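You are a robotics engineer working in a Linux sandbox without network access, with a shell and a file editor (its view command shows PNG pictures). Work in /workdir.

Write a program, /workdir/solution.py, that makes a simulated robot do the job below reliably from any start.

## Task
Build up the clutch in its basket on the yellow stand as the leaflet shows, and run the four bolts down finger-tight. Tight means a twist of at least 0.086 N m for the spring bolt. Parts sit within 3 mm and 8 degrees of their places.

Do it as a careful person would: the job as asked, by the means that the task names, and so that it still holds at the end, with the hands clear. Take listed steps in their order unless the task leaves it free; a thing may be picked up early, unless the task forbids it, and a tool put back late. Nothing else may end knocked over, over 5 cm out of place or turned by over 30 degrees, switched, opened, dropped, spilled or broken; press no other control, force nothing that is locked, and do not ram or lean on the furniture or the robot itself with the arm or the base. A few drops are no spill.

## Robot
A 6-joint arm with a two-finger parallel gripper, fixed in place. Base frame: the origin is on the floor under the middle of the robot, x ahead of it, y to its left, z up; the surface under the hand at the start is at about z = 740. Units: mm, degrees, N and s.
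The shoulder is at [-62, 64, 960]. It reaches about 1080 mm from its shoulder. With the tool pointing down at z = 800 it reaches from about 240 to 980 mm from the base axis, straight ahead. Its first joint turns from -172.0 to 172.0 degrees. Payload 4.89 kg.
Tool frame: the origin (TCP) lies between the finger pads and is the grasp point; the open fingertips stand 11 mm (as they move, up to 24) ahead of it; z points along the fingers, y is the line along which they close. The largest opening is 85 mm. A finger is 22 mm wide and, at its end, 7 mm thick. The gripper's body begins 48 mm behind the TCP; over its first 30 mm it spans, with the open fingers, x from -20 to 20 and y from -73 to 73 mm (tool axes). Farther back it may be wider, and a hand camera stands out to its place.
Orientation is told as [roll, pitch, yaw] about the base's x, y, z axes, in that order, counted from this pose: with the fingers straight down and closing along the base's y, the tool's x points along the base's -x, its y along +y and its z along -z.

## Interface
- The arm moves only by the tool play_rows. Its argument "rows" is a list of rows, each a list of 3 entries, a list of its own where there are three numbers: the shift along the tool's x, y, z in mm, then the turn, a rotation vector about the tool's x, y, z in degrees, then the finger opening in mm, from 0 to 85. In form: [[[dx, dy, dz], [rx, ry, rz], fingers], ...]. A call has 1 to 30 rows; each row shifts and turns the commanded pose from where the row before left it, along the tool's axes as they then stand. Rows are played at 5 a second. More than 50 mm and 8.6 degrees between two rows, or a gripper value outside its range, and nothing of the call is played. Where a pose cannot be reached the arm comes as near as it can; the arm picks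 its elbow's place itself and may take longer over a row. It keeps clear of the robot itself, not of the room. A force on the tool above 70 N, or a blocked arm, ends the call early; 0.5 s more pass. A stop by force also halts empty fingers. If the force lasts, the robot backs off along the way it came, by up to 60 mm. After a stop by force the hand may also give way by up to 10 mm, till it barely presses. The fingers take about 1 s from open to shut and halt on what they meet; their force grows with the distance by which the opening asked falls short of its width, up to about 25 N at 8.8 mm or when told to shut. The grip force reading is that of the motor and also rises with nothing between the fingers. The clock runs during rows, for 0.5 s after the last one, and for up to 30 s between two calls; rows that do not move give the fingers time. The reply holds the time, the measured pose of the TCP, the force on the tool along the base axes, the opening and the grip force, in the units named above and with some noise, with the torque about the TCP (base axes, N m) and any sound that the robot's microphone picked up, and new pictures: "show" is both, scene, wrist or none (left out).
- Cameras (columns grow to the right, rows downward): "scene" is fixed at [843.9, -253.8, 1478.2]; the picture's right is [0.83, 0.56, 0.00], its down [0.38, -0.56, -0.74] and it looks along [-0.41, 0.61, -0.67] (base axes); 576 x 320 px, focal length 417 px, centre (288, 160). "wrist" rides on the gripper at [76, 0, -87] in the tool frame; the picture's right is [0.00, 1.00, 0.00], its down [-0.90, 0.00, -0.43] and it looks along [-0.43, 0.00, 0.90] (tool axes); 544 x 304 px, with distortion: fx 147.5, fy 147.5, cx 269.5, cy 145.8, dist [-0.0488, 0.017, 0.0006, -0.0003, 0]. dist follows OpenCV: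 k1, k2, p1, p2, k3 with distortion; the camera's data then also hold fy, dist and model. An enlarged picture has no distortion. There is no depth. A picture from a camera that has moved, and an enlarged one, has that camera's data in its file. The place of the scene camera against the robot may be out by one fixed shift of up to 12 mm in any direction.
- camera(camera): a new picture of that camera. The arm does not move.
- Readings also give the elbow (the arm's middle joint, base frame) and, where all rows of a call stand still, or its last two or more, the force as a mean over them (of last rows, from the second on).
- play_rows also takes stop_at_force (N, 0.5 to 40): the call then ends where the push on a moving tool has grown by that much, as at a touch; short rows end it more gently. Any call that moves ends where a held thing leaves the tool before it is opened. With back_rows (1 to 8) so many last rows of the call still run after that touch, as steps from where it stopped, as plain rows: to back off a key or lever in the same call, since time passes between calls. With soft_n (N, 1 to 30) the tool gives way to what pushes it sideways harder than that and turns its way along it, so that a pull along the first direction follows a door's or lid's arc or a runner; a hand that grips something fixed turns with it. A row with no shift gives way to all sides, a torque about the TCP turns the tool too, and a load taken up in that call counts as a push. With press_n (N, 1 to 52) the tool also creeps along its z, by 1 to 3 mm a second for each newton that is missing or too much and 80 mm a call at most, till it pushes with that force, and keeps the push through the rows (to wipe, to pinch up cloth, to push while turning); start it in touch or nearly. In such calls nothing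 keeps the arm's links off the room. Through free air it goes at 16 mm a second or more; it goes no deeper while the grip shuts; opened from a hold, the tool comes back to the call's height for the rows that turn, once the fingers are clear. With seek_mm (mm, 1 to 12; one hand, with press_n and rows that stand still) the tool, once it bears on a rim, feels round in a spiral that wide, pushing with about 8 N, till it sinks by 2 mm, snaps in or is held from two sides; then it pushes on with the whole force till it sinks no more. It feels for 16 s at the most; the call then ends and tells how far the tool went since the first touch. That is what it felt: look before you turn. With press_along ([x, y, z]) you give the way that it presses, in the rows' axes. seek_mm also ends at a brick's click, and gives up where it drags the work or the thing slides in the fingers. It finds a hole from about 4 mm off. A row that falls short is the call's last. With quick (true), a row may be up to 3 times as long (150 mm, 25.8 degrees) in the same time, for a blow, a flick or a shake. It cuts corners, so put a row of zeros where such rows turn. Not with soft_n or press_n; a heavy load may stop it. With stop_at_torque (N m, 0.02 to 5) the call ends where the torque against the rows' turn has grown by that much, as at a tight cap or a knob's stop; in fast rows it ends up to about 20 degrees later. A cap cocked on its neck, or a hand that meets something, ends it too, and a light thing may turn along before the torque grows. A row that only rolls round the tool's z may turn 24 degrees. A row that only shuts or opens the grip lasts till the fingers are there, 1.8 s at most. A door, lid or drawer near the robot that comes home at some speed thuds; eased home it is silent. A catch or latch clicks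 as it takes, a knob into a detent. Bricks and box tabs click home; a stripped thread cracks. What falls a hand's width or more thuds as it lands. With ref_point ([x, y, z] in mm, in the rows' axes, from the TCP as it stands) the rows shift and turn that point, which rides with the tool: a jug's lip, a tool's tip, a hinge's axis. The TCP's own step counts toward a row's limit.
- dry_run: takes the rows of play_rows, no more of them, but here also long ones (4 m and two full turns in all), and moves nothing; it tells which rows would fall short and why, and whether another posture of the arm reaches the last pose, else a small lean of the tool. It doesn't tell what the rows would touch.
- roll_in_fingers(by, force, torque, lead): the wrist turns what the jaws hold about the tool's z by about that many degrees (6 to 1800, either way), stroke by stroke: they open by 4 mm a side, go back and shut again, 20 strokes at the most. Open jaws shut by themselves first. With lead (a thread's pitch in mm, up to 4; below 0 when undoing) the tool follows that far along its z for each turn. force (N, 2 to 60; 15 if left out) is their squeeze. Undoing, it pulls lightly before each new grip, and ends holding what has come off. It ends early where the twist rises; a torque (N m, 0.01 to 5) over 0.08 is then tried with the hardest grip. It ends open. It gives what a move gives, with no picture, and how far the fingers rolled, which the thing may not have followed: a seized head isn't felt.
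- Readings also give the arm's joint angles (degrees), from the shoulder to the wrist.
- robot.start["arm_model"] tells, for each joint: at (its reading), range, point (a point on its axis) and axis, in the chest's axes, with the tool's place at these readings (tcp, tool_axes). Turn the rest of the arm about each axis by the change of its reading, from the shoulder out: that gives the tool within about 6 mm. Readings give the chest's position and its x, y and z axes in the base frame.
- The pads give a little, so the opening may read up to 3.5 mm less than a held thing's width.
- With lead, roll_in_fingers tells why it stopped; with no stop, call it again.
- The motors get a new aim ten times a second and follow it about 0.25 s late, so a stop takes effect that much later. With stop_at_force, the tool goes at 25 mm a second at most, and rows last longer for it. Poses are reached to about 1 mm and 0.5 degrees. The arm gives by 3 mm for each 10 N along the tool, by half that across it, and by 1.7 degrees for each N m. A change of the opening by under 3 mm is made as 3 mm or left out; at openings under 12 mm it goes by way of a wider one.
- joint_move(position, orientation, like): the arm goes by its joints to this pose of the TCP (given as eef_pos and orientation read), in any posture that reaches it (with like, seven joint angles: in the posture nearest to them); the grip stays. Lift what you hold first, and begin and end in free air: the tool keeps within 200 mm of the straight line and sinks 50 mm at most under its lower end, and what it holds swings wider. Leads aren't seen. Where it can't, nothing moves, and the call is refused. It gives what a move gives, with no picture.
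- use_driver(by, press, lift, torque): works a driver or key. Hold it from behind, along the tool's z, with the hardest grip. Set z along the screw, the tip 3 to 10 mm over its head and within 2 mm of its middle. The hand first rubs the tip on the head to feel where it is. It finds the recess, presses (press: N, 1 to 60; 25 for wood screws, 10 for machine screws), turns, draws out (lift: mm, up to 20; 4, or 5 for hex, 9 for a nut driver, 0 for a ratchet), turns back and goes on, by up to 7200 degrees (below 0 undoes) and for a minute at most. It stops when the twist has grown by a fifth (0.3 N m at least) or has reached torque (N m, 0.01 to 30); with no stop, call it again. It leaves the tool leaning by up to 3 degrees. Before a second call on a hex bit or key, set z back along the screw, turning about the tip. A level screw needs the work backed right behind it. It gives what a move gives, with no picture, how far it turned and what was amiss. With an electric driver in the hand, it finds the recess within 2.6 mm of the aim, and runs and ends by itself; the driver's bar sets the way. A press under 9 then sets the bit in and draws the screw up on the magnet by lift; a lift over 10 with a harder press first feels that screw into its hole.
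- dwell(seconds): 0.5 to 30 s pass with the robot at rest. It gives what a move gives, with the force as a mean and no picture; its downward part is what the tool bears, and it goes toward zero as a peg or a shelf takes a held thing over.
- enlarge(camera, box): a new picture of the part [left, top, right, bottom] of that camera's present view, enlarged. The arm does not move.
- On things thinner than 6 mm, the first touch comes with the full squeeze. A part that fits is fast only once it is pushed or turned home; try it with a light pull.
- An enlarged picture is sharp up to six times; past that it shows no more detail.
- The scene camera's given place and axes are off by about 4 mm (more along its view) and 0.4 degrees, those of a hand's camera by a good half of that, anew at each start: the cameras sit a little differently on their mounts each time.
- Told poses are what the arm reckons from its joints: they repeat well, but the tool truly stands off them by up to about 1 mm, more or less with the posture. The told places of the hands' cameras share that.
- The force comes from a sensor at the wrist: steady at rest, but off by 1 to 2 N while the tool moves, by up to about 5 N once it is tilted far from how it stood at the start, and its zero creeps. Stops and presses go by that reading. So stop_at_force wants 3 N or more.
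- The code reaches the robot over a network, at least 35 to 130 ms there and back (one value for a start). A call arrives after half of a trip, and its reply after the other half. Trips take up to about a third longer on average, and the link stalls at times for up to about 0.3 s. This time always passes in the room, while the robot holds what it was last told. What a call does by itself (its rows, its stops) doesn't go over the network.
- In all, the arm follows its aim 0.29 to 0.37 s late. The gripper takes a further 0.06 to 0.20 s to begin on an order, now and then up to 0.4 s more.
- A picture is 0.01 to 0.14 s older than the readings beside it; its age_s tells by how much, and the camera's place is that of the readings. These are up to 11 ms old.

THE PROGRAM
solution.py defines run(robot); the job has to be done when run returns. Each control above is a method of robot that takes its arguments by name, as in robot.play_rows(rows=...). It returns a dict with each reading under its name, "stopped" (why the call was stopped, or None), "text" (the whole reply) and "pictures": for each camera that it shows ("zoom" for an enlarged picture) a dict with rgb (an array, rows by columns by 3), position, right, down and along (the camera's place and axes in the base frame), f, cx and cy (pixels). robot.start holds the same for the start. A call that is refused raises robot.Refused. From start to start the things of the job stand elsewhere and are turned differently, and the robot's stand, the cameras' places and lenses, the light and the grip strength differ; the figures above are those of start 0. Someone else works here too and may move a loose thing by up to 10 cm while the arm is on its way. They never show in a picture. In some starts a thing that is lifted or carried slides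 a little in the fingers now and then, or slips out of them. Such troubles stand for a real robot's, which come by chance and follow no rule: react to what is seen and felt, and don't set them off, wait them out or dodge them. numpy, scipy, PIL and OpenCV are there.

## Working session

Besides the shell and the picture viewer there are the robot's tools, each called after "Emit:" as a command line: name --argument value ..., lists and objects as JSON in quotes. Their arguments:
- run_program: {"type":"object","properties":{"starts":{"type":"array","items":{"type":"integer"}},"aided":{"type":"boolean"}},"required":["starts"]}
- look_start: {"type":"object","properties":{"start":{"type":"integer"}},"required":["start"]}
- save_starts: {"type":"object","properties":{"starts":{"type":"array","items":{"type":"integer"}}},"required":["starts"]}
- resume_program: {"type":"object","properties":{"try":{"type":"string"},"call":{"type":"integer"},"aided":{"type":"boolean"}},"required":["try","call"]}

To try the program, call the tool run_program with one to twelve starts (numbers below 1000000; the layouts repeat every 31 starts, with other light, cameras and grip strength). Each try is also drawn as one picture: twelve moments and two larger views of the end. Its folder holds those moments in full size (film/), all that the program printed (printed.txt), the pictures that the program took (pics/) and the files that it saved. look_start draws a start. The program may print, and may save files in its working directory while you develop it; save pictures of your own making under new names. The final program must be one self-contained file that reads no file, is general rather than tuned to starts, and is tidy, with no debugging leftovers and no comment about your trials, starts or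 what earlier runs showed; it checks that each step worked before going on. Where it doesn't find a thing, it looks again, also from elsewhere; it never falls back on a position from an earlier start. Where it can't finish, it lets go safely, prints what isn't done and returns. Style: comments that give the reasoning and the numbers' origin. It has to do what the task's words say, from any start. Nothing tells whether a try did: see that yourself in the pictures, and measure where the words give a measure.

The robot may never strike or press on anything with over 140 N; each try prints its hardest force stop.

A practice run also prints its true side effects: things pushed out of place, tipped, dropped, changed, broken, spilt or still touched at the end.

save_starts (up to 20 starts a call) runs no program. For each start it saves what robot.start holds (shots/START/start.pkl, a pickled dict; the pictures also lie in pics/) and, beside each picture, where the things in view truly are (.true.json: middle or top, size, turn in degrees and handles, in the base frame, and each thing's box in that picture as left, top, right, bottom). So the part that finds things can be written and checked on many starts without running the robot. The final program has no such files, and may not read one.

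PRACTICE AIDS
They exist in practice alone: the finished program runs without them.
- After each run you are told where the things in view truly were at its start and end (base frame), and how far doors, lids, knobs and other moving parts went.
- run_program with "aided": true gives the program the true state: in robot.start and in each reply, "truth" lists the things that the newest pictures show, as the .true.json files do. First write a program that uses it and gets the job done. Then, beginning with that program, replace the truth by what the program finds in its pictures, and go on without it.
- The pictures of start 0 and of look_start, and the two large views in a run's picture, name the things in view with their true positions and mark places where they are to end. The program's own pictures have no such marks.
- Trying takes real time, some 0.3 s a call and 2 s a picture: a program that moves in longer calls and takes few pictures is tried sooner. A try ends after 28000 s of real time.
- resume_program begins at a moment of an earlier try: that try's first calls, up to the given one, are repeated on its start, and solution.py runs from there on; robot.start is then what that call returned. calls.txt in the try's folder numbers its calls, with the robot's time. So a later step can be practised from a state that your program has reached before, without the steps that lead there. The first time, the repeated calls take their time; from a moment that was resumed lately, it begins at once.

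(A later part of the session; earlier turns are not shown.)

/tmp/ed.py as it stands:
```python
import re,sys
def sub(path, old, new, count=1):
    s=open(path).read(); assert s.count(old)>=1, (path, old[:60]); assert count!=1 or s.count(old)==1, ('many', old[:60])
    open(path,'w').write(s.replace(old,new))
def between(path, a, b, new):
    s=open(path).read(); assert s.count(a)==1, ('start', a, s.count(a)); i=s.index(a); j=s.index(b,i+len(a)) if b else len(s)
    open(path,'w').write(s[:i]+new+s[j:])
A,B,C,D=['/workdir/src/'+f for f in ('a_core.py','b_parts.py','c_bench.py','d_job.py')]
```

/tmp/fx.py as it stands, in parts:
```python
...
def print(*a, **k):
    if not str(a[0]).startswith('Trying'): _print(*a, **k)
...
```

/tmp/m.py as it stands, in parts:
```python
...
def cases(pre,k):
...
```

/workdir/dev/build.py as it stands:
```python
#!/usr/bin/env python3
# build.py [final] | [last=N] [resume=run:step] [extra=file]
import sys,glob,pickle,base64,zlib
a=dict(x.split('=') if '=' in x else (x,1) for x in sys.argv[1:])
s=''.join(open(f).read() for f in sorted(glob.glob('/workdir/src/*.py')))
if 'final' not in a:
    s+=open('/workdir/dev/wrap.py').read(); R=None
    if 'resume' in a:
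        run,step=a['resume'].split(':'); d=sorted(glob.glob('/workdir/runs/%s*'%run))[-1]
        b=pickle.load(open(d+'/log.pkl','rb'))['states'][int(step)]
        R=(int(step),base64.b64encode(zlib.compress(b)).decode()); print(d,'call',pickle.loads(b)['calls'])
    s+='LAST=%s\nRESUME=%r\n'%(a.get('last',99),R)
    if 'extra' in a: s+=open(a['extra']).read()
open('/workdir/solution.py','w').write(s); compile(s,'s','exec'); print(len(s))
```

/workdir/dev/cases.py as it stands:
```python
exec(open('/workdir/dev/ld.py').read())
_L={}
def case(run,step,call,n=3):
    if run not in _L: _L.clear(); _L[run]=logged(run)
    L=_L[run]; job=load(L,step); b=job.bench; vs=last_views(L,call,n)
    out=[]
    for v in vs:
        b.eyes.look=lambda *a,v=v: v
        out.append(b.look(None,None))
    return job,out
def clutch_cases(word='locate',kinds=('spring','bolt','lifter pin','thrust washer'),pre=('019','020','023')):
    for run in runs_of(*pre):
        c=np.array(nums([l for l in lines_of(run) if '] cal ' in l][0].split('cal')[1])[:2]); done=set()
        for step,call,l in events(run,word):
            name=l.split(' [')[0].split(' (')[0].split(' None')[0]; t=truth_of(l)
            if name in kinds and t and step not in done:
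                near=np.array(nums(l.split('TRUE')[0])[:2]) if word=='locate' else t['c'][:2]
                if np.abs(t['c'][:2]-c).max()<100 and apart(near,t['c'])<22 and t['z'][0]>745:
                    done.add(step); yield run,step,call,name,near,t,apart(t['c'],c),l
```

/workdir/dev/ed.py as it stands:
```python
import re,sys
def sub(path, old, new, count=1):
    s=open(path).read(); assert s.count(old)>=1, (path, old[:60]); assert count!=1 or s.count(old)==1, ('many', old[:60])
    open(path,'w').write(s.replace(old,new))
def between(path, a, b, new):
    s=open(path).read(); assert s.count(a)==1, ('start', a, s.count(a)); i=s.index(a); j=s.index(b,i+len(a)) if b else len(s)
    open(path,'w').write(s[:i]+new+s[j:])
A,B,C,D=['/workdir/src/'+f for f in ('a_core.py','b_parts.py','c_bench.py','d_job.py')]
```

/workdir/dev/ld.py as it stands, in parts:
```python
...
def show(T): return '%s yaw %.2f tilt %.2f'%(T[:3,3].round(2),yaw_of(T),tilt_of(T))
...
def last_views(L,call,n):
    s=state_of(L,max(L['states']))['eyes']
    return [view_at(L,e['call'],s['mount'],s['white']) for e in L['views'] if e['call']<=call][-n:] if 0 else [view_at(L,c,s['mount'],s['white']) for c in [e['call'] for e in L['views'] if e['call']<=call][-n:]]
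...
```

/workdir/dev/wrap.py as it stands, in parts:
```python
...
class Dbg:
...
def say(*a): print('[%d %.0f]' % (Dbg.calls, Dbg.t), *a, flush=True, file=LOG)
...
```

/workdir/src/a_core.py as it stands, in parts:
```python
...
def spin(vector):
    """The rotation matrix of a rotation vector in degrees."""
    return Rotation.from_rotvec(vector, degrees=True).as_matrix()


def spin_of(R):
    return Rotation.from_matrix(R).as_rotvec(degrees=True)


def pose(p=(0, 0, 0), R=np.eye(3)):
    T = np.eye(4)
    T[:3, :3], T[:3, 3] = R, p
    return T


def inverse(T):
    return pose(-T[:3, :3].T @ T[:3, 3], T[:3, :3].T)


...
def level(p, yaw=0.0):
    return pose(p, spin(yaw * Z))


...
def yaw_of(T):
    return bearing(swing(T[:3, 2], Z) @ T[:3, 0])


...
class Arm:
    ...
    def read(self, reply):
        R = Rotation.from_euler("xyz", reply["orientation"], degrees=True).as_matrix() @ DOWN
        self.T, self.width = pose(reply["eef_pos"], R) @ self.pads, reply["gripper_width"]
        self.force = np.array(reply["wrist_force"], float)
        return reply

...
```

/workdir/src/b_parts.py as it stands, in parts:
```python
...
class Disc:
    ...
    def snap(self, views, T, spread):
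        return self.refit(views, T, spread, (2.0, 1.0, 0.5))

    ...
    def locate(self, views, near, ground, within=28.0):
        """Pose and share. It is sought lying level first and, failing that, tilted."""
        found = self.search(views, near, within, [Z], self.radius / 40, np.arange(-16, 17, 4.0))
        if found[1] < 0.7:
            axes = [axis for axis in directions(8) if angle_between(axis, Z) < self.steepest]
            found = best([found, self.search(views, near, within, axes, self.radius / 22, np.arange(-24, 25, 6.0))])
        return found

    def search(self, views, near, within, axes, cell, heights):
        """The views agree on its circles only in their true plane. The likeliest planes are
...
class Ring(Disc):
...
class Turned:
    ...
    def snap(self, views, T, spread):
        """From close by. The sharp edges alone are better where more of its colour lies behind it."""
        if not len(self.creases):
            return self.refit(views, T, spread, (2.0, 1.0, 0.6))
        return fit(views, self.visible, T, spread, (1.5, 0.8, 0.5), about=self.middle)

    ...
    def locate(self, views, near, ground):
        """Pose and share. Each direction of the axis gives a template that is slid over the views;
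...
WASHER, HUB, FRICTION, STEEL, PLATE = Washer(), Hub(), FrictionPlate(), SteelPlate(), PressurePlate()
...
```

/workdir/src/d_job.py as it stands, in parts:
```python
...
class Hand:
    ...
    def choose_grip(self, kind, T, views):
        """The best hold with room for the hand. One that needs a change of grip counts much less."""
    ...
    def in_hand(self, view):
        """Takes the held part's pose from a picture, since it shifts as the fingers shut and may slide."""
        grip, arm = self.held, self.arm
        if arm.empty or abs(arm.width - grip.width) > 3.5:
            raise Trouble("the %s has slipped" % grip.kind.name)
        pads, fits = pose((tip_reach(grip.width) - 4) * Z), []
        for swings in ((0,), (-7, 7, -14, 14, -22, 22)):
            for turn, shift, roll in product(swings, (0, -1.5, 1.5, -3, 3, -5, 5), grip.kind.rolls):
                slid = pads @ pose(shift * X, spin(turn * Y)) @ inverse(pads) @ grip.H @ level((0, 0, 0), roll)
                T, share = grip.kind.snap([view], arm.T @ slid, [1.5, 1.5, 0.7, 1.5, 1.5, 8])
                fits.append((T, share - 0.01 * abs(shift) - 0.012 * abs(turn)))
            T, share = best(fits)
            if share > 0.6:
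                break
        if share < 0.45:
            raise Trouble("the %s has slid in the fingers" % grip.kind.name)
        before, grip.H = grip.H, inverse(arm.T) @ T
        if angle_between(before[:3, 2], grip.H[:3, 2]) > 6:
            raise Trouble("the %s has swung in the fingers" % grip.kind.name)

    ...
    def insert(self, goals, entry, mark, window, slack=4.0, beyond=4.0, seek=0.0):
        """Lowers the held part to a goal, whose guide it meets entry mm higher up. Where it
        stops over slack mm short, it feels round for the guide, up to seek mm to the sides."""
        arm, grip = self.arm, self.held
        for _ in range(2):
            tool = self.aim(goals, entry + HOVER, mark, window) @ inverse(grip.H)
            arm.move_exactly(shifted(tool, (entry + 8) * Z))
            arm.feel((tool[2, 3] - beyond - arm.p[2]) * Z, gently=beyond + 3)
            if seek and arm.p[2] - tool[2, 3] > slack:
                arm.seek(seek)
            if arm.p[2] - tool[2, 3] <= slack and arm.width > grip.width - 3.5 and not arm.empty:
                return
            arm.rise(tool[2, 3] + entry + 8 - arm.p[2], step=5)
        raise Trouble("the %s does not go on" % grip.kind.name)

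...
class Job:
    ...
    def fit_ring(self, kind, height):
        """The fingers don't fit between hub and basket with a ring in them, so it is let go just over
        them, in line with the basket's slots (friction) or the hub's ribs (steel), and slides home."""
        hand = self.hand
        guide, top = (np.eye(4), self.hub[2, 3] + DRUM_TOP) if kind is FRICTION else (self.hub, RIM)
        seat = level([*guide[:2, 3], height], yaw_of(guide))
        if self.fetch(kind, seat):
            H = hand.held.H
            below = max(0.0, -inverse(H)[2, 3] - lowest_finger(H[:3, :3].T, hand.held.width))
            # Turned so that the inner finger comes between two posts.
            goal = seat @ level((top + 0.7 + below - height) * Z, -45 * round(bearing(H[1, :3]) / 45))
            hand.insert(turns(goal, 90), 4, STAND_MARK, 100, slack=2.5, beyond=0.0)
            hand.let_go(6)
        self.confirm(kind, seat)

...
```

```bash
cd /workdir; for r in 033_start29 033_start22; do echo == $r; grep -n -B5 -A4 "70 N\|force" runs/$r/log.txt | cut -c1-260 | head -40; done; grep -h "STOPPED" runs/033*/log.txt | cut -c1-170
```

```text
== 033_start29
34-[113 218]  grip yaw -225 lean -0 w14.2 seat True merit 2.0 H [ -0.  -45.2  22.3] askew 0
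35-[121 235]  picked w13.1
36-[123 240]   in hand moved [1.76 0.76 0.72] [-2.2  0.2 -0.6] share 0.95 at [ -0.1 736.7 823.2] TRUE [1.0, 737.0, 821.0] y41.0 t2 z[818.0, 824.0]
37-[123 240]   aim off [ 0.27 -0.21  0.  ] share 0.82
38-[126 246]  inserted left 0.5
39:[127 247] STOPPED stopped in row 1: the force on the tool passed its limit at  [-34.4, 710.0, 817.1] of 1 since pick 12.0
40:[127 247] STOPS 1, the hardest at 70 N stopped in row 1: the force on the tool passed its limit at 70 N (the readings are from after the stop); the commanded pose is now the measured one
41-[132 258]  confirmed steel plate [  1.5 736.7 777.1] y40.5 t0.4 0.79 off [-0.6 -0.7  1.5] TRUE [3.0, 736.0, 776.0] y41.0 t0 z[775.0, 777.0]
42-[132 258] == STEP 6 fit a friction plate cpu 21
43-[138 267]  locate friction plate [-237.  489.] -> [-236.8  489.1  757. ] y0.5 t0.2 mid [-236.8  489.1  758.5] 0.85 TRUE [-235.0, 488.0, 758.0] y46.0 t0 z[757.0, 760.0]
44-[138 267]  grip yaw -224 lean -0 w18.0 seat True merit 2.0 H [  0.  -50.3  22.2] askew 0
--
144-[465 903]   in hand moved [1.81 0.41 0.22] [ -1.   -0.2 -29.1] share 0.86 at [  2.  762.1 852.8] TRUE [296.0, 743.0, 759.0] y-2.0 t109 z[742.0, 775.0]
145-[465 903]   aim off [-0.11  0.38  0.  ] share 0.81
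146-[468 909]    feel True went 13.4 of 18.5 [ 0.5 -0.6  1.2]
147-[468 909]  inserted left 1.1
148-[474 919]  confirmed bolt [  3.6 763.6 809.6] y175.4 t0.5 0.94 off [0.4 0.3 0.1] TRUE [296.0, 743.0, 759.0] y-2.0 t109 z[742.0, 775.0]
149:[480 992] ROLL None | [4.6, 762.7, 849.0] [-0.1, 0.0, 0.3] [0.02, 0.0, 0.02] 18.9 | mean force: [-0.11, -0.02, 0.42] / stops so far: 1, the hardest at 70 N / fingers rolled: 1050.0 / strokes: 7
150:[481 1052] ROLL None | [4.9, 763.5, 847.9] [-0.4, -0.2, 0.0] [0.04, -0.06, 0.01] 18.9 | mean force: [-0.26, -0.11, -0.01] / stops so far: 1, the hardest at 70 N / fingers rolled: 900.0 / strokes: 6
151:[482 1076] ROLL the twist at the wrist rose to the torque asked for | [4.9, 763.5, 847.5] [-0.1, -0.2, -0.1] [0.06, -0.02, 0.01] 18.9 | mean force: [-0.36, -0.09, 0.01] / stops so far: 1, the hardest at 70 N / fingers rolled: 130.0 / strokes: 3 / stopped: 
152-[487 1085]  confirmed bolt [  3.5 763.7 804.1] y-146.4 t0.8 0.98 off [0.4 0.4 0.6] TRUE [296.0, 743.0, 759.0] y-2.0 t109 z[742.0, 775.0]
153-[487 1085] == STEP 16 fit a bolt and run it down cpu 67
154-[493 1096]  locate bolt [363. 957.] -> [354.7 949.9 757.6] y6.1 t113.2 mid [361.7 959.4 752.6] 0.76 TRUE [363.0, 959.0, 751.0] y-15.0 t112 z[733.0, 768.0]
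155-[493 1096]  grip yaw 54 lean 40 w18.8 seat False merit -3.0 H [15.8 -0.   7.6] askew 153
--
167-[539 1194]   in hand moved [-0.13  0.15 -0.04] [ -0.1  -0.  -13.8] share 0.94 at [ -2.7 712.4 851.8] TRUE [-1.0, 711.0, 852.0] y-83.0 t1 z[838.0, 865.0]
168-[539 1194]   aim off [0.45 0.36 0.  ] share 0.88
169-[542 1200]    feel True went 13.9 of 17.7 [-0.2 -0.6  0. ]
170-[542 1200]  inserted left -0.2
171-[548 1210]  confirmed bolt [ -1.  711.6 810.1] y39.7 t0.6 0.97 off [0.1 0.3 0.5] TRUE [1.0, 711.0, 822.0] y-110.0 t0 z[809.0, 835.0]
172:[553 1282] ROLL None | [-0.2, 711.3, 850.4] [-0.4, -0.3, 0.2] [0.05, -0.06, 0.01] 18.9 | mean force: [-0.2, -0.44, 0.38] / stops so far: 1, the hardest at 70 N / fingers rolled: 1040.0 / strokes: 7
173:[554 1342] ROLL None | [-1.0, 710.5, 848.4] [-0.5, 0.0, 0.3] [0.03, -0.08, 0.02] 18.9 | mean force: [-0.6, 0.05, 0.29] / stops so far: 1, the hardest at 70 N / fingers rolled: 900.0 / strokes: 6
174:[555 1375] ROLL the twist at the wrist rose to the torque asked for | [-0.2, 710.6, 848.1] [-0.8, 0.0, 0.1] [0.03, -0.12, 0.03] 18.9 | mean force: [-0.54, -0.17, 0.14] / stops so far: 1, the hardest at 70 N / fingers rolled: 181.0 / strokes: 4 / stopped: t
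175-[560 1384]  confirmed bolt [ -1.1 711.5 804.6] y-8.0 t0.4 0.92 off [-0.1  0.3  1.1] TRUE [0.0, 711.0, 816.0] y-99.0 t0 z[803.0, 829.0]
176-[560 1384] == STEP 17 fit a bolt and run it down cpu 77
177-[566 1393]  locate bolt [297. 740.] -> [288.9 754.6 763.7] y-2.8 t109.2 mid [294.6 743.9 759.5] 0.81 TRUE [296.0, 743.0, 759.0] y-2.0 t109 z[742.0, 775.0]
178-[566 1393]  grip yaw -242 lean 40 w6.0 seat False merit -2.6 H [ 1.8  0.  24. ] askew 69
--
186-[594 1458]   aim off [ 0.27 -0.02 -0.  ] share 0.92
187-[597 1463]    feel True went 6.2 of 18.7 [-1.5 -0.5  1.9]
== 033_start22
7-[37 76]  locate thrust washer [163. 441.] -> [163.8 441.9 756.9] y-0.0 t0.6 mid [163.8 441.9 757.9] 0.86 TRUE [164.0, 441.0, 758.0] y-1.0 t0 z[757.0, 759.0]
8-[37 76]  grip yaw 60 lean -0 w38.0 seat True merit 2.0 H [ 0.   0.  20.6] askew 0
9-[45 93]  picked w37.7
10-[47 98]   in hand moved [ 1.09 -0.22  0.08] [ 0.  -0.6 -0. ] share 0.89 at [417.1 482.7 812.3] TRUE [418.0, 482.0, 812.0] y-19.0 t0 z[811.0, 814.0]
11-[47 98]   aim off [-0.09 -0.21  0.  ] share 0.94
12:[50 104] STOPS 1, the hardest at 70 N stopped in row 12: the force on the tool passed its limit at 70 N (the readings are from after the stop); the commanded pose is now the measured one
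13-[50 104]    feel True went 26.3 of 31.9 [-0.6 -0.3  0.4]
14-[50 104]  inserted left 1.6
15-[56 116]  confirmed thrust washer [417.2 483.2 766.9] y0.9 t0.2 0.92 off [ 0.3 -0.1  0.8] TRUE [418.0, 482.0, 767.0] y-18.0 t0 z[766.0, 768.0]
16-[56 116] == STEP 3 fit the hub cpu 11
--
126-[405 842]   in hand moved [ 0.86  0.12 -0.16] [ -0.5  -0.7 -37. ] share 0.89 at [435.5 499.8 852.3] TRUE [436.0, 499.0, 852.0] y18.0 t1 z[839.0, 865.0]
127-[405 842]   aim off [ 0.11  0.2  -0.  ] share 0.85
128-[408 849]    feel True went 14.3 of 17.9 [-0.6  0.   1.2]
129-[408 849]  inserted left -0.4
130-[414 859]  confirmed bolt [436.4 501.1 809.5] y133.0 t0.5 0.94 off [0.1 0.3 0.4] TRUE [437.0, 500.0, 822.0] y-19.0 t0 z[809.0, 835.0]
131:[420 934] ROLL None | [436.9, 500.4, 850.4] [-1.0, -0.2, 0.2] [0.07, -0.15, -0.02] 19.1 | mean force: [-0.99, -0.08, 0.21] / stops so far: 1, the hardest at 70 N / fingers rolled: 1050.0 / strokes: 7
132:[421 996] ROLL None | [437.7, 500.6, 848.3] [-0.9, -0.2, 0.6] [0.05, -0.11, -0.02] 19.1 | mean force: [-1.1, -0.05, 0.43] / stops so far: 1, the hardest at 70 N / fingers rolled: 900.0 / strokes: 6
133:[422 1022] ROLL the twist at the wrist rose to the torque asked for | [438.2, 500.4, 847.9] [-1.0, -0.1, -0.1] [0.03, -0.13, -0.01] 19.1 | mean force: [-1.03, 0.03, -0.19] / stops so far: 1, the hardest at 70 N / fingers rolled: 125.0 / strokes: 3 / stoppe
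134-[427 1031]  confirmed bolt [436.5 501.1 803.8] y163.7 t0.7 0.94 off [0.2 0.3 0.7] TRUE [437.0, 500.0, 816.0] y12.0 t0 z[803.0, 829.0]
135-[427 1031] == STEP 16 fit a bolt and run it down cpu 84
136-[433 1040]  locate bolt [655. 394.] -> [672.4 391.3 763.6] y-7.3 t108.8 mid [660.4 393.  759.5] 0.88 TRUE [661.0, 392.0, 759.0] y-98.0 t110 z[745.0, 772.0]
137-[433 1040]  grip yaw -8 lean 40 w6.0 seat False merit -2.6 H [ 1.8  0.  24.1] askew 69
--
144-[460 1106]   in hand moved [-0.31 -0.12 -0.34] [ 0.1  0.  -1.3] share 0.98 at [397.7 467.3 852.8] TRUE [398.0, 466.0, 853.0] y162.0 t1 z[840.0, 866.0]
145-[460 1106]   aim off [0.5  0.05 0.  ] share 0.88
146-[462 1111]    feel True went 15.0 of 18.8 [-0.6 -0.2  0.3]
147-[462 1111]  inserted left -0.2
148-[468 1121]  confirmed bolt [397.6 466.8 808.7] y-49.4 t0.6 0.94 off [ 0.5  0.2 -0.3] TRUE [398.0, 466.0, 822.0] y161.0 t0 z[809.0, 835.0]
149:[473 1195] ROLL None | [398.8, 466.4, 848.5] [-0.2, 0.4, -0.2] [-0.03, -0.03, 0.0] 19.1 | mean force: [-0.22, 0.36, -0.14] / stops so far: 1, the hardest at 70 N / fingers rolled: 1050.0 / strokes: 7
150:[474 1257] ROLL None | [398.5, 466.3, 846.8] [-0.8, 0.0, -0.2] [0.03, -0.11, 0.0] 19.1 | mean force: [-0.71, 0.0, -0.27] / stops so far: 1, the hardest at 70 N / fingers rolled: 900.0 / strokes: 6
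151:[475 1292] ROLL the twist at the wrist rose to the torque asked for | [398.0, 465.7, 846.3] [-0.7, -0.1, -0.4] [0.04, -0.09, -0.01] 19.1 | mean force: [-0.65, -0.18, -0.58] / stops so far: 1, the hardest at 70 N / fingers rolled: 181.0 / strokes: 4 / stopp
152-[480 1301]  confirmed bolt [397.5 467.  802.9] y-44.4 t0.7 0.95 off [ 0.3  0.4 -0.1] TRUE [398.0, 466.0, 816.0] y166.0 t0 z[803.0, 829.0]
153-[480 1301] == STEP 17 fit a bolt and run it down cpu 91
154-[486 1311]  locate bolt [610. 287.] -> [612.9 263.4 754.4] y-3.4 t110.5 mid [609.  274.7 750. ] 0.73 TRUE [480.0, 318.0, 750.0] y-169.0 t109 z[733.0, 766.0]
155-[486 1311]  grip yaw -71 lean 30 w18.8 seat False merit -2.0 H [-8.9  0.  23.7] askew 80
--
162-[515 1383]   in hand moved [-0.78  0.35 -0.25] [ -1.8  -0.6 -26.5] share 0.90 at [398.  505.4 851.9] TRUE [437.0, 500.0, 816.0] y12.0 t0 z[803.0, 829.0]
163-[515 1383]   aim off [ 0.14  0.01 -0.  ] share 0.90
164-[518 1389]    feel True went 14.8 of 18.3 [-1.3 -0.7  0. ]
[167 365] STOPPED stopped in row 8: the held thing left the tool; the commande [712.0, 365.5, 803.2] of 8 since pick 52.2
[551 1613] STOPPED stopped in row 9: the held thing left the tool; the commande [372.7, 344.8, 821.5] of 19 since pick 3.0
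[608 1721] STOPPED stopped in row 8: the held thing left the tool; the commande [347.0, 397.2, 846.1] of 18 since pick 2.7
[669 1827] STOPPED stopped in row 5: the held thing left the tool; the commande [251.3, 443.8, 794.4] of 8 since pick 39.1
[127 247] STOPPED stopped in row 1: the force on the tool passed its limit at  [-34.4, 710.0, 817.1] of 1 since pick 12.0
[268 526] STOPPED stopped in row 7: the held thing left the tool; the commande [-4.9, 574.5, 836.9] of 20 since pick 2.1
[650 1741] STOPPED stopped in row 16: the held thing left the tool; the command [-32.0, 634.3, 842.2] of 30 since pick 4.2
[678 1784] STOPPED stopped in row 4: the held thing left the tool; the commande [-34.9, 619.2, 824.3] of 15 since pick 1.8
```

```bash
cd /workdir; cat dev/wrap.py | cut -c1-240 | sed -n 1,110p
```

```text
# ======== development wrapper ========
import pickle, time, base64, zlib, traceback
np.set_printoptions(suppress=True, precision=2, linewidth=200)
def show(T): return '%s y%.1f t%.1f' % (T[:3,3].round(1), yaw_of(T), tilt_of(T))
NAMES={'hub':'clutch hub','spring':'clutch spring','bolt':'spring bolt'}
class Dbg:
    calls=0; t=0; truth=[]; views=[]; job=None; tag=''; states={}; stops=None; tp=0
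LOG=open('log.txt','w')
def say(*a): print('[%d %.0f]' % (Dbg.calls, Dbg.t), *a, flush=True, file=LOG)
class Spy:
    def __init__(s, robot): s.r=robot; s.start=robot.start; s.Refused=robot.Refused
    def __getattr__(s, name):
        f=getattr(s.r, name)
        def call(**k):
            r=f(**k); Dbg.calls+=1; Dbg.t=r.get('time', Dbg.t) or Dbg.t
            t=r.get('truth')
            if t: Dbg.truth=t['things'] if isinstance(t, dict) else t
            if name in ('roll_in_fingers',): say('ROLL', r['stopped'], '|', r['eef_pos'], r['wrist_force'], r['wrist_torque'], r['gripper_width'], '|', ' / '.join(l for l in r['text'].split('\n') if not l.startswith(('time','eef','orient','
            elif 'seek_mm' in k: say('SEEK', r['stopped'], r['eef_pos'], r['wrist_force'], '|', ' / '.join(l for l in r['text'].split('\n') if not l.startswith(('time','eef','orient','wrist','grip','grasp','joint','elbow','chest','truth','s
            elif r.get('stopped') and ('stop_at_force' not in k or 'left the' in r['stopped']): say('STOPPED', r['stopped'][:60], r['eef_pos'], 'of', len(k.get('rows', ())), 'since pick %.1f' % (Dbg.t-Dbg.tp))
            if r.get('stops so far') != Dbg.stops: Dbg.stops=r.get('stops so far') or Dbg.stops; r.get('stops so far') and say('STOPS', Dbg.stops, r['stopped'])
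            if name=='play_rows':
                for n in r:
                    if n.startswith('out of reach'): say('SHORT', r[n], r['eef_pos'], r['joint angles'])
            for l in r.get('text','').split('\n'):
                if l.lower().startswith(('sound','heard','micro')): say('SOUND', l[:100])
            return r
        return call
def true(kind, p):
    c=[t for t in Dbg.truth if t['name']==NAMES.get(kind.name, kind.name)]
    if not c: return ''
    t=min(c, key=lambda t: apart(t['centre'], p))
    return 'TRUE %s y%s t%s z%s' % (t['centre'], t['yaw'], t['tilt'], t['foot_top_z'])
def wrapm(cls, name, after=None, before=None):
    f=getattr(cls, name)
    def g(self, *a, **k):
        if before: before(self, *a, **k)
        r=f(self, *a, **k)
        if after: after(self, r, *a, **k)
        return r
    setattr(cls, name, g)
def keep(self, v, *a):
    Dbg.views.append(dict(call=Dbg.calls, png=cv2.imencode('.png', v.rgb)[1], f=v.f, centre=v.centre, told=v.told, hand=v.hand, opening=v.opening))
wrapm(Eyes, 'look', keep)
wrapm(Bench, 'calibrate', lambda s, r: say('cal', show(s.stand), s.eyes.mount, 'pads %.2f' % s.arm.pads[1,3]))
wrapm(Bench, 'survey', lambda s, r: say('survey', ' '.join('%s(%d,%d %.2f)' % (x.kind.name[:4], *x.spot[:2], x.score) for x in s.loose), 'leaflet' if len(s.leaflet) else 'NO LEAFLET'))
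for c in (Disc, Turned):
    wrapm(c, 'locate', lambda s, r, v, near, g, **k: say(' locate' if not k else ' widelocate', s.name, near[:2].round(), '->', show(r[0]), 'mid', carry(r[0], s.height/2*Z).round(1), '%.2f' % r[1], true(s, r[0][:3,3])))
def lean_of(T): return np.degrees(np.arctan2(-T[2,0], -T[2,2]))
wrapm(Hand, 'choose_grip', lambda s, g, *a: say(' grip yaw %.0f lean %.0f w%.1f seat %s merit %.1f H' % (bearing(g.tool[:3,1])-90, lean_of(g.tool), g.width, g.for_seat, g.merit), g.H[:3,3].round(1), 'askew %.0f' % angle_between(g.H[:3,2], -
wrapm(Hand, 'pick', lambda s, r, g: (setattr(Dbg, 'tp', Dbg.t), say(' picked w%.1f' % s.arm.width)))
wrapm(Hand, 'set_down', lambda s, r: say(' set down', s.bench.loose[-1].spot.round(1), 'lean %.0f' % lean_of(s.arm.T)))
def _b(s, v): Dbg.H=s.held.H.copy()
wrapm(Hand, 'in_hand', lambda s, r, v: say('  in hand moved', (s.held.H[:3,3]-Dbg.H[:3,3]).round(2), spin_of(s.held.H[:3,:3]@Dbg.H[:3,:3].T).round(1), 'share %.2f' % Dbg.bshare, 'at', carry(s.arm.T@s.held.H, s.held.kind.height/2*Z).round(1)
wrapm(Hand, 'aim', lambda s, r, goals, *a: say('  aim off', (r[:3,3]-(s.bench.stand@goals[0])[:3,3]).round(2), 'share %.2f' % Dbg.fshare))
wrapm(Hand, 'insert', lambda s, r, goals, *a, **k: say(' inserted', 'left %.1f' % ((inverse(s.bench.stand)@s.arm.T@s.held.H)[2,3]-goals[0][2,3])))
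wrapm(Arm, 'feel', lambda s, r, by, **k: say('   feel', r, 'went %.1f of %.1f' % (np.linalg.norm(s.p-Dbg.p0), np.linalg.norm(by)), s.force) if r else None, lambda s, *a, **k: setattr(Dbg, 'p0', s.p))
wrapm(Bench, 'follow_stand', lambda s, r: say(' FOLLOWED stand', show(s.stand)))
TRIES=7
_best=best
def best(f):
    r=_best(f); Dbg.bshare=r[1]; Dbg.bT=r[0]; return r
wrapm(Bench, 'search_clutch', lambda s, r, kind: say(' searched clutch', kind.name, r and (r.spot.round(), round(r.score, 2)), true(kind, s.stand[:3,3])))
wrapm(Hand, 'steer', lambda s, r, T, seat: say(' steered from', show(T), 'to', show(seat), 'hand', s.arm.p.round(1)))
wrapm(Job, 'seen_on', lambda s, r, kind, T, *a, **k: say(' confirmed', kind.name, show(Dbg.bT), '%.2f' % Dbg.bshare, 'off', (r-T)[:3,3].round(1), true(kind, (s.bench.stand@T)[:3,3])))
def _r(s, r, views, T, *a): Dbg.share=r[1]; Dbg.last=(s.name, show(T), show(r[0]), round(r[1], 2))
for c in (Disc, Turned): wrapm(c, 'refit', _r)
_fit=fit
def fit(*a, **k):
    r=_fit(*a, **k); Dbg.fshare=r[1]; return r
def _t(s, *a): Exception.__init__(s, *a); say('TROUBLE', *a, '| last best', hasattr(Dbg, 'bT') and (show(Dbg.bT), round(Dbg.bshare, 2)))
Trouble.__init__=_t
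class Pk(pickle.Pickler):
    def persistent_id(s, o):
        if isinstance(o, (Disc, Turned)): return o.name
        if isinstance(o, Spy): return 'robot'
        if isinstance(o, (Job, Arm, Eyes, Bench, Hand, Sighting, Grip)): return None
def dump_state(job):
    def plain(o): return {k: v for k, v in o.__dict__.items() if not isinstance(v, (Arm, Eyes, Bench, Hand, Spy)) and k != 'reply'}
    b=plain(job.bench)
    for k in ('loose', 'doubted'): b[k]=[(x.kind.name, x.spot.copy(), x.score) for x in b[k]]
    b['fitted']=[(k.name, T) for k, T in b['fitted']]; b['fixed']=np.float32(b['fixed'])
    h=plain(job.hand); h['homes']={k.name: T for k, T in h['homes'].items()}
    return pickle.dumps(dict(job=plain(job), arm=plain(job.arm), eyes=plain(job.eyes), bench=b, hand=h, calls=Dbg.calls))
def load_state(blob, robot):
    d=pickle.loads(blob); K={k.name: k for k in KINDS}
    job, arm, eyes, bench, hand=[c.__new__(c) for c in (Job, Arm, Eyes, Bench, Hand)]
    for o, k in ((job,'job'), (arm,'arm'), (eyes,'eyes'), (bench,'bench'), (hand,'hand')): o.__dict__.update(d[k])
    for k in ('loose', 'doubted'): setattr(bench, k, [Sighting(K[n], s, c) for n, s, c in getattr(bench, k)])
    bench.fitted=[(K[n], T) for n, T in bench.fitted]; bench.fixed=np.float64(bench.fixed)
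    arm.robot=robot; eyes.arm=arm; bench.arm=hand.arm=job.arm=arm; bench.eyes=hand.eyes=job.eyes=eyes; hand.bench=job.bench=bench; job.hand=hand
    Dbg.calls=d['calls']; hand.homes={K[n]: T for n, T in hand.homes.items()}
    return job
def run(robot):
    robot=Spy(robot); Dbg.seed=int(abs(robot.start['eef_pos'][0])*10)
    job=load_state(zlib.decompress(base64.b64decode(RESUME[1])), robot) if RESUME else Job(robot)
    first=RESUME[0] if RESUME else 0
    _steps=job.steps
    def steps():
        out=[]
        for i, (name, f) in enumerate(_steps()):
            def g(i=i, name=name, f=f):
                if i not in Dbg.states:
                    Dbg.step=i; Dbg.states[i]=dump_state(job); say('== STEP', i, name, 'cpu %.0f' % time.process_time())
                return f()
            if first <= i < LAST: out.append((name, g))
        return out
    Job.steps=lambda s: steps()
```

```bash
cd /workdir; python3 - <<'E'
import re,glob,numpy as np
rows=[]
for f in sorted(glob.glob('runs/0[123]*/log.txt')):
    kind=None;mv=None
    for l in open(f):
        if '== STEP' in l: kind=l.split('fit ')[-1].split(' cpu')[0]
        m=re.search(r'in hand moved \[([^\]]*)\] \[([^\]]*)\]',l)
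        if m: mv=np.r_[np.array(m.group(1).split(),float),np.array(m.group(2).split(),float)]
        m=re.search(r'inserted left (\S+)',l)
        if m and kind and kind.startswith('a steel') and mv is not None: rows.append((f[5:16],*mv,float(m.group(1))))
a=np.array([r[1:] for r in rows]); print(len(a))
for i,n in enumerate('x y z rx ry rz left'.split()): print(n,np.percentile(a[:,i],[0,5,50,95,100]).round(2))
print([r for r in rows if abs(r[1])>1.6][:8])
E
grep -h "STOPS" runs/*/log.txt | cut -c1-90 | sort | uniq | head -20; grep -l "STOPS" runs/*/log.txt | tr '\n' ' '; ls runs/033_start29/pics | sed -n '/^12[0-9]/p' | tr '\n' ' '
```

```text
56
x [-1.16 -0.65  0.66  2.04  3.61]
y [-0.55 -0.5   0.18  0.76  0.95]
z [-0.59 -0.49 -0.21  0.3   1.02]
rx [-2.3  -0.92  0.    0.52  0.7 ]
ry [-0.8  -0.4   0.    0.45  0.8 ]
rz [-1.7  -1.   -0.05  0.92  2.7 ]
left [-0.7  -0.6   0.1   0.65  0.9 ]
[('024_start43', np.float64(2.15), np.float64(0.21), np.float64(-0.32), np.float64(0.2), np.float64(0.1), np.float64(-0.5), -0.2), ('024_start43', np.float64(2.11), np.float64(0.17), np.float64(-0.16), np.float64(0.1), np.float64(-0.1), np.float64(-0.3), 0.3), ('028_start11', np.float64(1.63), np.float64(0.27), np.float64(-0.27), np.float64(-0.0), np.float64(0.1), np.float64(-0.6), 0.3), ('033_start28', np.float64(1.78), np.float64(0.19), np.float64(-0.17), np.float64(-0.0), np.float64(-0.1), np.float64(-0.3), -0.1), ('033_start29', np.float64(1.76), np.float64(0.76), np.float64(0.72), np.float64(-2.2), np.float64(0.2), np.float64(-0.6), 0.5), ('033_start29', np.float64(3.61), np.float64(-0.37), np.float64(0.16), np.float64(0.6), np.float64(0.6), np.float64(2.7), -0.6), ('033_start65', np.float64(2.02), np.float64(-0.42), np.float64(-0.35), np.float64(-0.2), np.float64(-0.2), np.float64(0.4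), -0.2), ('033_start65', np.float64(2.02), np.float64(0.08), np.float64(-0.59), np.float64(0.5), np.float64(-0.5), np.float64(-0.4), 0.2)]
[119 443] STOPS 1, the hardest at 70 N stopped in row 1: the force on the tool passed its 
[127 247] STOPS 1, the hardest at 70 N stopped in row 1: the force on the tool passed its 
[17 34] STOPS 1, the hardest at 70 N stopped in row 5: the force on the tool passed its li
[260 557] STOPS 1, the hardest at 70 N stopped in row 18: the force on the tool passed its
[50 104] STOPS 1, the hardest at 70 N stopped in row 12: the force on the tool passed its 
runs/019_start16/log.txt runs/020_start11/log.txt runs/024_start40/log.txt runs/033_start22/log.txt runs/033_start29/log.txt 127_zoom.json 127_zoom.png 129_zoom.json 129_zoom.png 
```

```bash
cd /workdir; for r in 019_start16 020_start11; do grep -B7 -A2 "STOPS" runs/$r/log.txt | cut -c1-200; echo; done; grep -A8 "STEP 7" runs/033_start29/log.txt | cut -c1-200; sed -n '/STEP 7/,/STEP 8/p' runs/033_start60/log.txt | cut -c1-200
```

```text
[237 516]  inserted left 0.8
[243 527] TROUBLE the friction plate is not seen in its place | last best ('[462.  563.1 791.3] y-1.4 t0.1', np.float64(0.83))
[251 537]  widelocate friction plate [461. 563.] -> [462.  562.7 791.2] y43.7 t0.0 mid [462.  562.7 792.7] 0.93 TRUE [462.0, 563.0, 778.0] y-87.0 t0 z[777.0, 780.0]
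[251 537]  searched clutch friction plate (array([462., 563., 794.]), np.float64(0.93)) TRUE [462.0, 563.0, 778.0] y-87.0 t0 z[777.0, 780.0]
[257 545]  locate friction plate [462. 563.] -> [462.  562.9 791.4] y-1.3 t0.2 mid [462.  562.9 792.9] 0.89 TRUE [462.0, 563.0, 778.0] y-87.0 t0 z[777.0, 780.0]
[259 553]    feel True went 28.4 of 34.0 [-0.3 -0.3  3.2]
[260 557] STOPPED stopped in row 18: the force on the tool passed its limit at [462.7, 564.9, 796.8] of 26 since pick 51.9
[260 557] STOPS 1, the hardest at 70 N stopped in row 18: the force on the tool passed its limit at 70 N (the readings are from after the stop); the commanded pose is now the measured one
[261 559]  steered from [462.  562.9 791.4] y-1.3 t0.0 to [461.3 563.1 781.7] y2.8 t0.0 hand [461.8 565.1 836.8]
[265 567]  confirmed friction plate [461.5 563.4 782.3] y2.5 t0.1 0.87 off [0.1 0.3 0.5] TRUE [462.0, 563.0, 783.0] y-87.0 t0 z[782.0, 785.0]

[87 314] TROUBLE no thrust washer is where one was seen | last best ('[515.8 515.8 742. ] y-0.2 t7.5', np.float64(0.29))
[95 354]  widelocate thrust washer [414. 466.] -> [514.4 512.8 746.3] y0.0 t30.2 mid [514.5 513.3 747.1] 0.50 TRUE [251.0, 450.0, 750.0] y-6.0 t0 z[749.0, 751.0]
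[95 354]  searched clutch thrust washer None TRUE [251.0, 450.0, 750.0] y-6.0 t0 z[749.0, 751.0]
[107 402] survey thru(247,449 0.95) hub(230,313 0.93) fric(76,361 0.85) fric(70,513 0.79) fric(222,517 0.63) stee(761,376 1.00) stee(757,528 0.81) pres(621,516 1.08) spri(731,278 0.90) spri(518,512 0.
[113 426]  locate thrust washer [247. 449.] -> [250.7 451.4 749.5] y0.0 t0.9 mid [250.7 451.4 750.5] 0.76 TRUE [251.0, 450.0, 750.0] y-6.0 t0 z[749.0, 751.0]
[113 426]  grip yaw -255 lean -0 w38.0 seat True merit -13.0 H [-7.   0.  23.2] askew 0
[119 443] STOPPED stopped in row 1: the force on the tool passed its limit at  [253.9, 445.3, 774.6] of 1 since pick 341.6
[119 443] STOPS 1, the hardest at 70 N stopped in row 1: the force on the tool passed its limit at 70 N (the readings are from after the stop); the commanded pose is now the measured one
[119 443] TROUBLE the fingers did not close on the thrust washer | last best ('[250.7 451.5 749.4] y15.0 t0.1', np.float64(0.86))
[120 443] STOPPED stopped in row 2: the held thing left the tool; the commande [253.1, 444.5, 775.9] of 3 since pick 342.4

[155 303] == STEP 7 fit a steel plate cpu 24
[161 314]  locate steel plate [242. 972.] -> [240.4 970.5 758.5] y-0.1 t0.1 mid [240.4 970.5 759.5] 0.86 TRUE [242.0, 970.0, 758.0] y45.0 t0 z[757.0, 759.0]
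[161 314]  grip yaw -225 lean 6 w14.2 seat True merit -2.7 H [ -0.1 -45.3  25.6] askew 8
[167 328]  picked w13.1
[169 334]   in hand moved [ 3.61 -0.37  0.16] [0.6 0.6 2.7] share 0.52 at [  2.7 735.  827. ] TRUE [4.0, 734.0, 823.0] y37.0 t4 z[817.0, 830.0]
[169 334]   aim off [ 0.22 -0.7   0.  ] share 0.77
[171 339]  inserted left -0.6
[177 351]  confirmed steel plate [  1.7 737.9 781.9] y39.0 t0.1 0.88 off [0.4 0.1 1.3] TRUE [3.0, 738.0, 781.0] y39.0 t0 z[780.0, 782.0]
[177 351] == STEP 8 fit a friction plate cpu 28
[149 302] == STEP 7 fit a steel plate cpu 24
[155 312]  locate steel plate [243. 972.] -> [242.5 970.7 757.7] y0.0 t0.2 mid [242.5 970.7 758.7] 0.98 TRUE [242.0, 970.0, 758.0] y45.0 t0 z[757.0, 759.0]
[155 312]  grip yaw -225 lean 6 w14.2 seat True merit -2.7 H [ -0.1 -45.3  25.6] askew 8
[161 327]  picked w13.2
[163 332]   in hand moved [-0.26  0.19 -0.49] [ 0.4 -0.1  0.6] share 0.96 at [  6.9 738.1 826.7] TRUE [3.0, 736.0, 776.0] y39.0 t0 z[775.0, 777.0]
[163 332]   aim off [ 0.12 -0.25 -0.  ] share 0.84
[166 338]  inserted left -0.0
[172 350]  confirmed steel plate [  4.2 736.7 781.4] y39.6 t0.0 0.88 off [-0.8 -0.2  1.2] TRUE [3.0, 736.0, 776.0] y39.0 t0 z[775.0, 777.0]
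[172 350] == STEP 8 fit a friction plate cpu 27
```

```bash
cd /workdir; python3 - <<'E'
exec(open('/workdir/dev/ed.py').read())
sub(D,'''        """Takes the held part's pose from a picture, since it shifts as the fingers shut and may slide."""
''','''        """Takes the held part's pose from a picture, since it shifts as the fingers shut and may slide.
        It may also swing about the closing line, and a ring may sag or be squared up by leaning pads."""
''')
sub(D,'''        for swings in ((0,), (-7, 7, -14, 14, -22, 22)):
            for turn, shift, roll in product(swings, (0, -1.5, 1.5, -3, 3, -5, 5), grip.kind.rolls):
                slid = pads @ pose(shift * X, spin(turn * Y)) @ inverse(pads) @ grip.H @ level((0, 0, 0), roll)
                T, share = grip.kind.snap([view], arm.T @ slid, [1.5, 1.5, 0.7, 1.5, 1.5, 8])
                fits.append((T, share - 0.01 * abs(shift) - 0.012 * abs(turn)))
            T, share = best(fits)
            if share > 0.6:
                break
''','''        for swings in ([0 * Y], [4 * X, -4 * X] + [by * Y for by in (-7, 7, -14, 14, -22, 22)]):
            for turn, shift, roll in product(swings, (0, -1.5, 1.5, -3, 3, -5, 5), grip.kind.rolls):
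                slid = pads @ pose(shift * X, spin(turn)) @ inverse(pads) @ grip.H @ level((0, 0, 0), roll)
                T, share = grip.kind.snap([view], arm.T @ slid, [1.5, 1.5, 0.7, 1.5, 1.5, 8])
                fits.append((T, share - 0.01 * abs(shift) - 0.012 * np.linalg.norm(turn)))
            T, share = best(fits)
            if share > 0.6:
                break
''')
sub(D,'''gently=beyond + 3)''','''gently=beyond + 6)''')
E
sed -n '/^def logged/,$p' dev/ld.py | cut -c1-220
cat > /tmp/ih.py <<'E'
exec(open('/workdir/dev/cases.py').read())
job,vs=case('033_start29',7,161,3)
h=job.hand; b=job.bench
T,s=STEEL.locate(vs,np.array([242,972,757.]),b.ground); T=level(T[:3,3],yaw_of(T))
b.loose=[x for x in b.loose if x.kind is not STEEL]
g=h.choose_grip(STEEL,T,vs); print(g.H[:3,3]); g.width=13.1
L=_L['033_start29']; v=last_views(L,169,1)[0]
h.held=g; job.arm.T=v.hand; job.arm.width=13.1; job.arm.opening=0
H0=g.H.copy()
_b=best
def best(f):
    r=_b(f); print('best',round(r[1],2)); return r
h.in_hand(v); print(g.H[:3,3]-H0[:3,3],spin_of(g.H[:3,:3]@H0[:3,:3].T),show(v.hand@g.H))
E
OMP_NUM_THREADS=1 python3 /tmp/ih.py
```

```text
def logged(run):
    return pickle.load(open(rundir(run)+'/log.pkl','rb'))
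def state_of(L,step):
    return pickle.loads(L['states'][step])
def view_at(L,call,mount=np.zeros(6),white=np.ones(3)):
    e=[e for e in L['views'] if e['call']<=call][-1]; told=e['told']
    return View(dict(rgb=cv2.imdecode(e['png'],1),f=e['f'],cx=e['centre'][0],cy=e['centre'][1],position=told[:3,3],right=told[:3,0],down=told[:3,1],along=told[:3,2]),mount,white,e['hand'],e['opening'])
def views_of(L,lo,hi):
    s=state_of(L,max(L['states']))['eyes']
    return [view_at(L,e['call'],s['mount'],s['white']) for e in L['views'] if lo<=e['call']<=hi]
def load(L,step):
    d=pickle.loads(L['states'][step]); K={k.name: k for k in KINDS}
    job, arm, eyes, bench, hand=[c.__new__(c) for c in (Job, Arm, Eyes, Bench, Hand)]
    for o, k in ((job,'job'), (arm,'arm'), (eyes,'eyes'), (bench,'bench'), (hand,'hand')): o.__dict__.update(d[k])
    for k in ('loose', 'doubted'): setattr(bench, k, [Sighting(K[n], s, c) for n, s, c in getattr(bench, k)])
    bench.fitted=[(K[n], T) for n, T in bench.fitted]; bench.fixed=np.float64(bench.fixed)
    hand.homes={K[n]: T for n, T in getattr(hand,'homes',{}).items()}; arm.pads=getattr(arm,'pads',np.eye(4))
    eyes.arm=arm; bench.arm=hand.arm=job.arm=arm; bench.eyes=hand.eyes=job.eyes=eyes; hand.bench=job.bench=bench; job.hand=hand
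    return job
def bgr(v,s=1): return cv2.resize(v.rgb[:,:,::-1],None,fx=s,fy=s,interpolation=cv2.INTER_CUBIC)
import re
K={k.name:k for k in KINDS}
def runs_of(*pre): return [os.path.basename(d) for p in pre for d in sorted(glob.glob('/workdir/runs/%s_start*'%p), key=lambda d:int(d.split('start')[-1])) if os.path.exists(d+'/log.pkl')]
def lines_of(run):
    d='/workdir/runs/%s/'%run
    return open(d+('log.txt' if os.path.exists(d+'log.txt') else 'printed.txt')).read().split('\n')
def nums(s): return [float(x) for x in re.findall(r'-?\d+\.?\d*',s)]
def truth_of(l):
    m=re.search(r'TRUE \[(.*?)\] y(\S+) t(\S+) z\[(.*?)\]',l)
    return m and dict(c=np.array(nums(m[1])),yaw=float(m[2]) if m[2]!='None' else 0,tilt=float(m[3]) if m[3]!='None' else 0,z=nums(m[4]))
def last_views(L,call,n):
    s=state_of(L,max(L['states']))['eyes']
    return [view_at(L,e['call'],s['mount'],s['white']) for e in L['views'] if e['call']<=call][-n:] if 0 else [view_at(L,c,s['mount'],s['white']) for c in [e['call'] for e in L['views'] if e['call']<=call][-n:]]
def events(run,word):
    step=0
    for l in lines_of(run):
        m=re.match(r'\[(\d+) \d+\] == STEP (\d+)',l)
        if m: step=int(m[2])
        m=re.match(r'\[(\d+) \d+\] +'+word+r' ?(.*)',l)
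        if m: yield step,int(m[1]),m[2]
def case_view(c):
    e=c['e']; told=e['told']
    return View(dict(rgb=cv2.imdecode(e['png'],1),f=e['f'],cx=e['centre'][0],cy=e['centre'][1],position=told[:3,3],right=told[:3,0],down=told[:3,1],along=told[:3,2]),c['eyes']['mount'],c['eyes']['white'],e['hand'],e['ope
def nominal(c):
    n=nums(c['grip']); p=np.array(n[-4:-1]); a=np.radians(n[-1])*(1 if p[0]>0.65 and n[-1]>3 else 0)
    z=np.array([-np.sin(a),0,-np.cos(a)]); return pose(p,np.array([Y,np.cross(z,Y),z]).T)
[ -0.07 -45.25  25.62]
best 0.52
best 0.84
[ 4.22 -0.09  2.85] [-2.23  3.73  2.73] [  2.9  734.76 823.42] yaw 37.42 tilt 3.93
```

```bash
cd /workdir; python3 - <<'E'
exec(open('/workdir/dev/ed.py').read())
sub(D,'''            if share > 0.6:
                break
''','''            if share > 0.7:
                break
''')
sub(D,"(top + 0.7 + below - height)","(top + 1.0 + below - height)")
E
cat > dev/leans.py <<'E'
_cg=Hand.choose_grip
def cg(self, kind, T, views):
    opts=[(0,18),(5,12),(5,18),(0,12),(5,0)]
    keep=Ring.leans
    if isinstance(kind, Ring) and Dbg.step not in DONE:
        DONE.add(Dbg.step)
        x,y=opts[(Dbg.step+Dbg.seed)%5]; say('LEAN',x,y)
        Ring.leans=[a*x*X+b*y*Y for a in (1,-1) for b in (1,-1)]
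    try: return _cg(self, kind, T, views)
    finally: Ring.leans=keep
DONE=set()
Hand.choose_grip=cg
E
python3 dev/build.py last=9 extra=dev/leans.py
```

```text
116424
```

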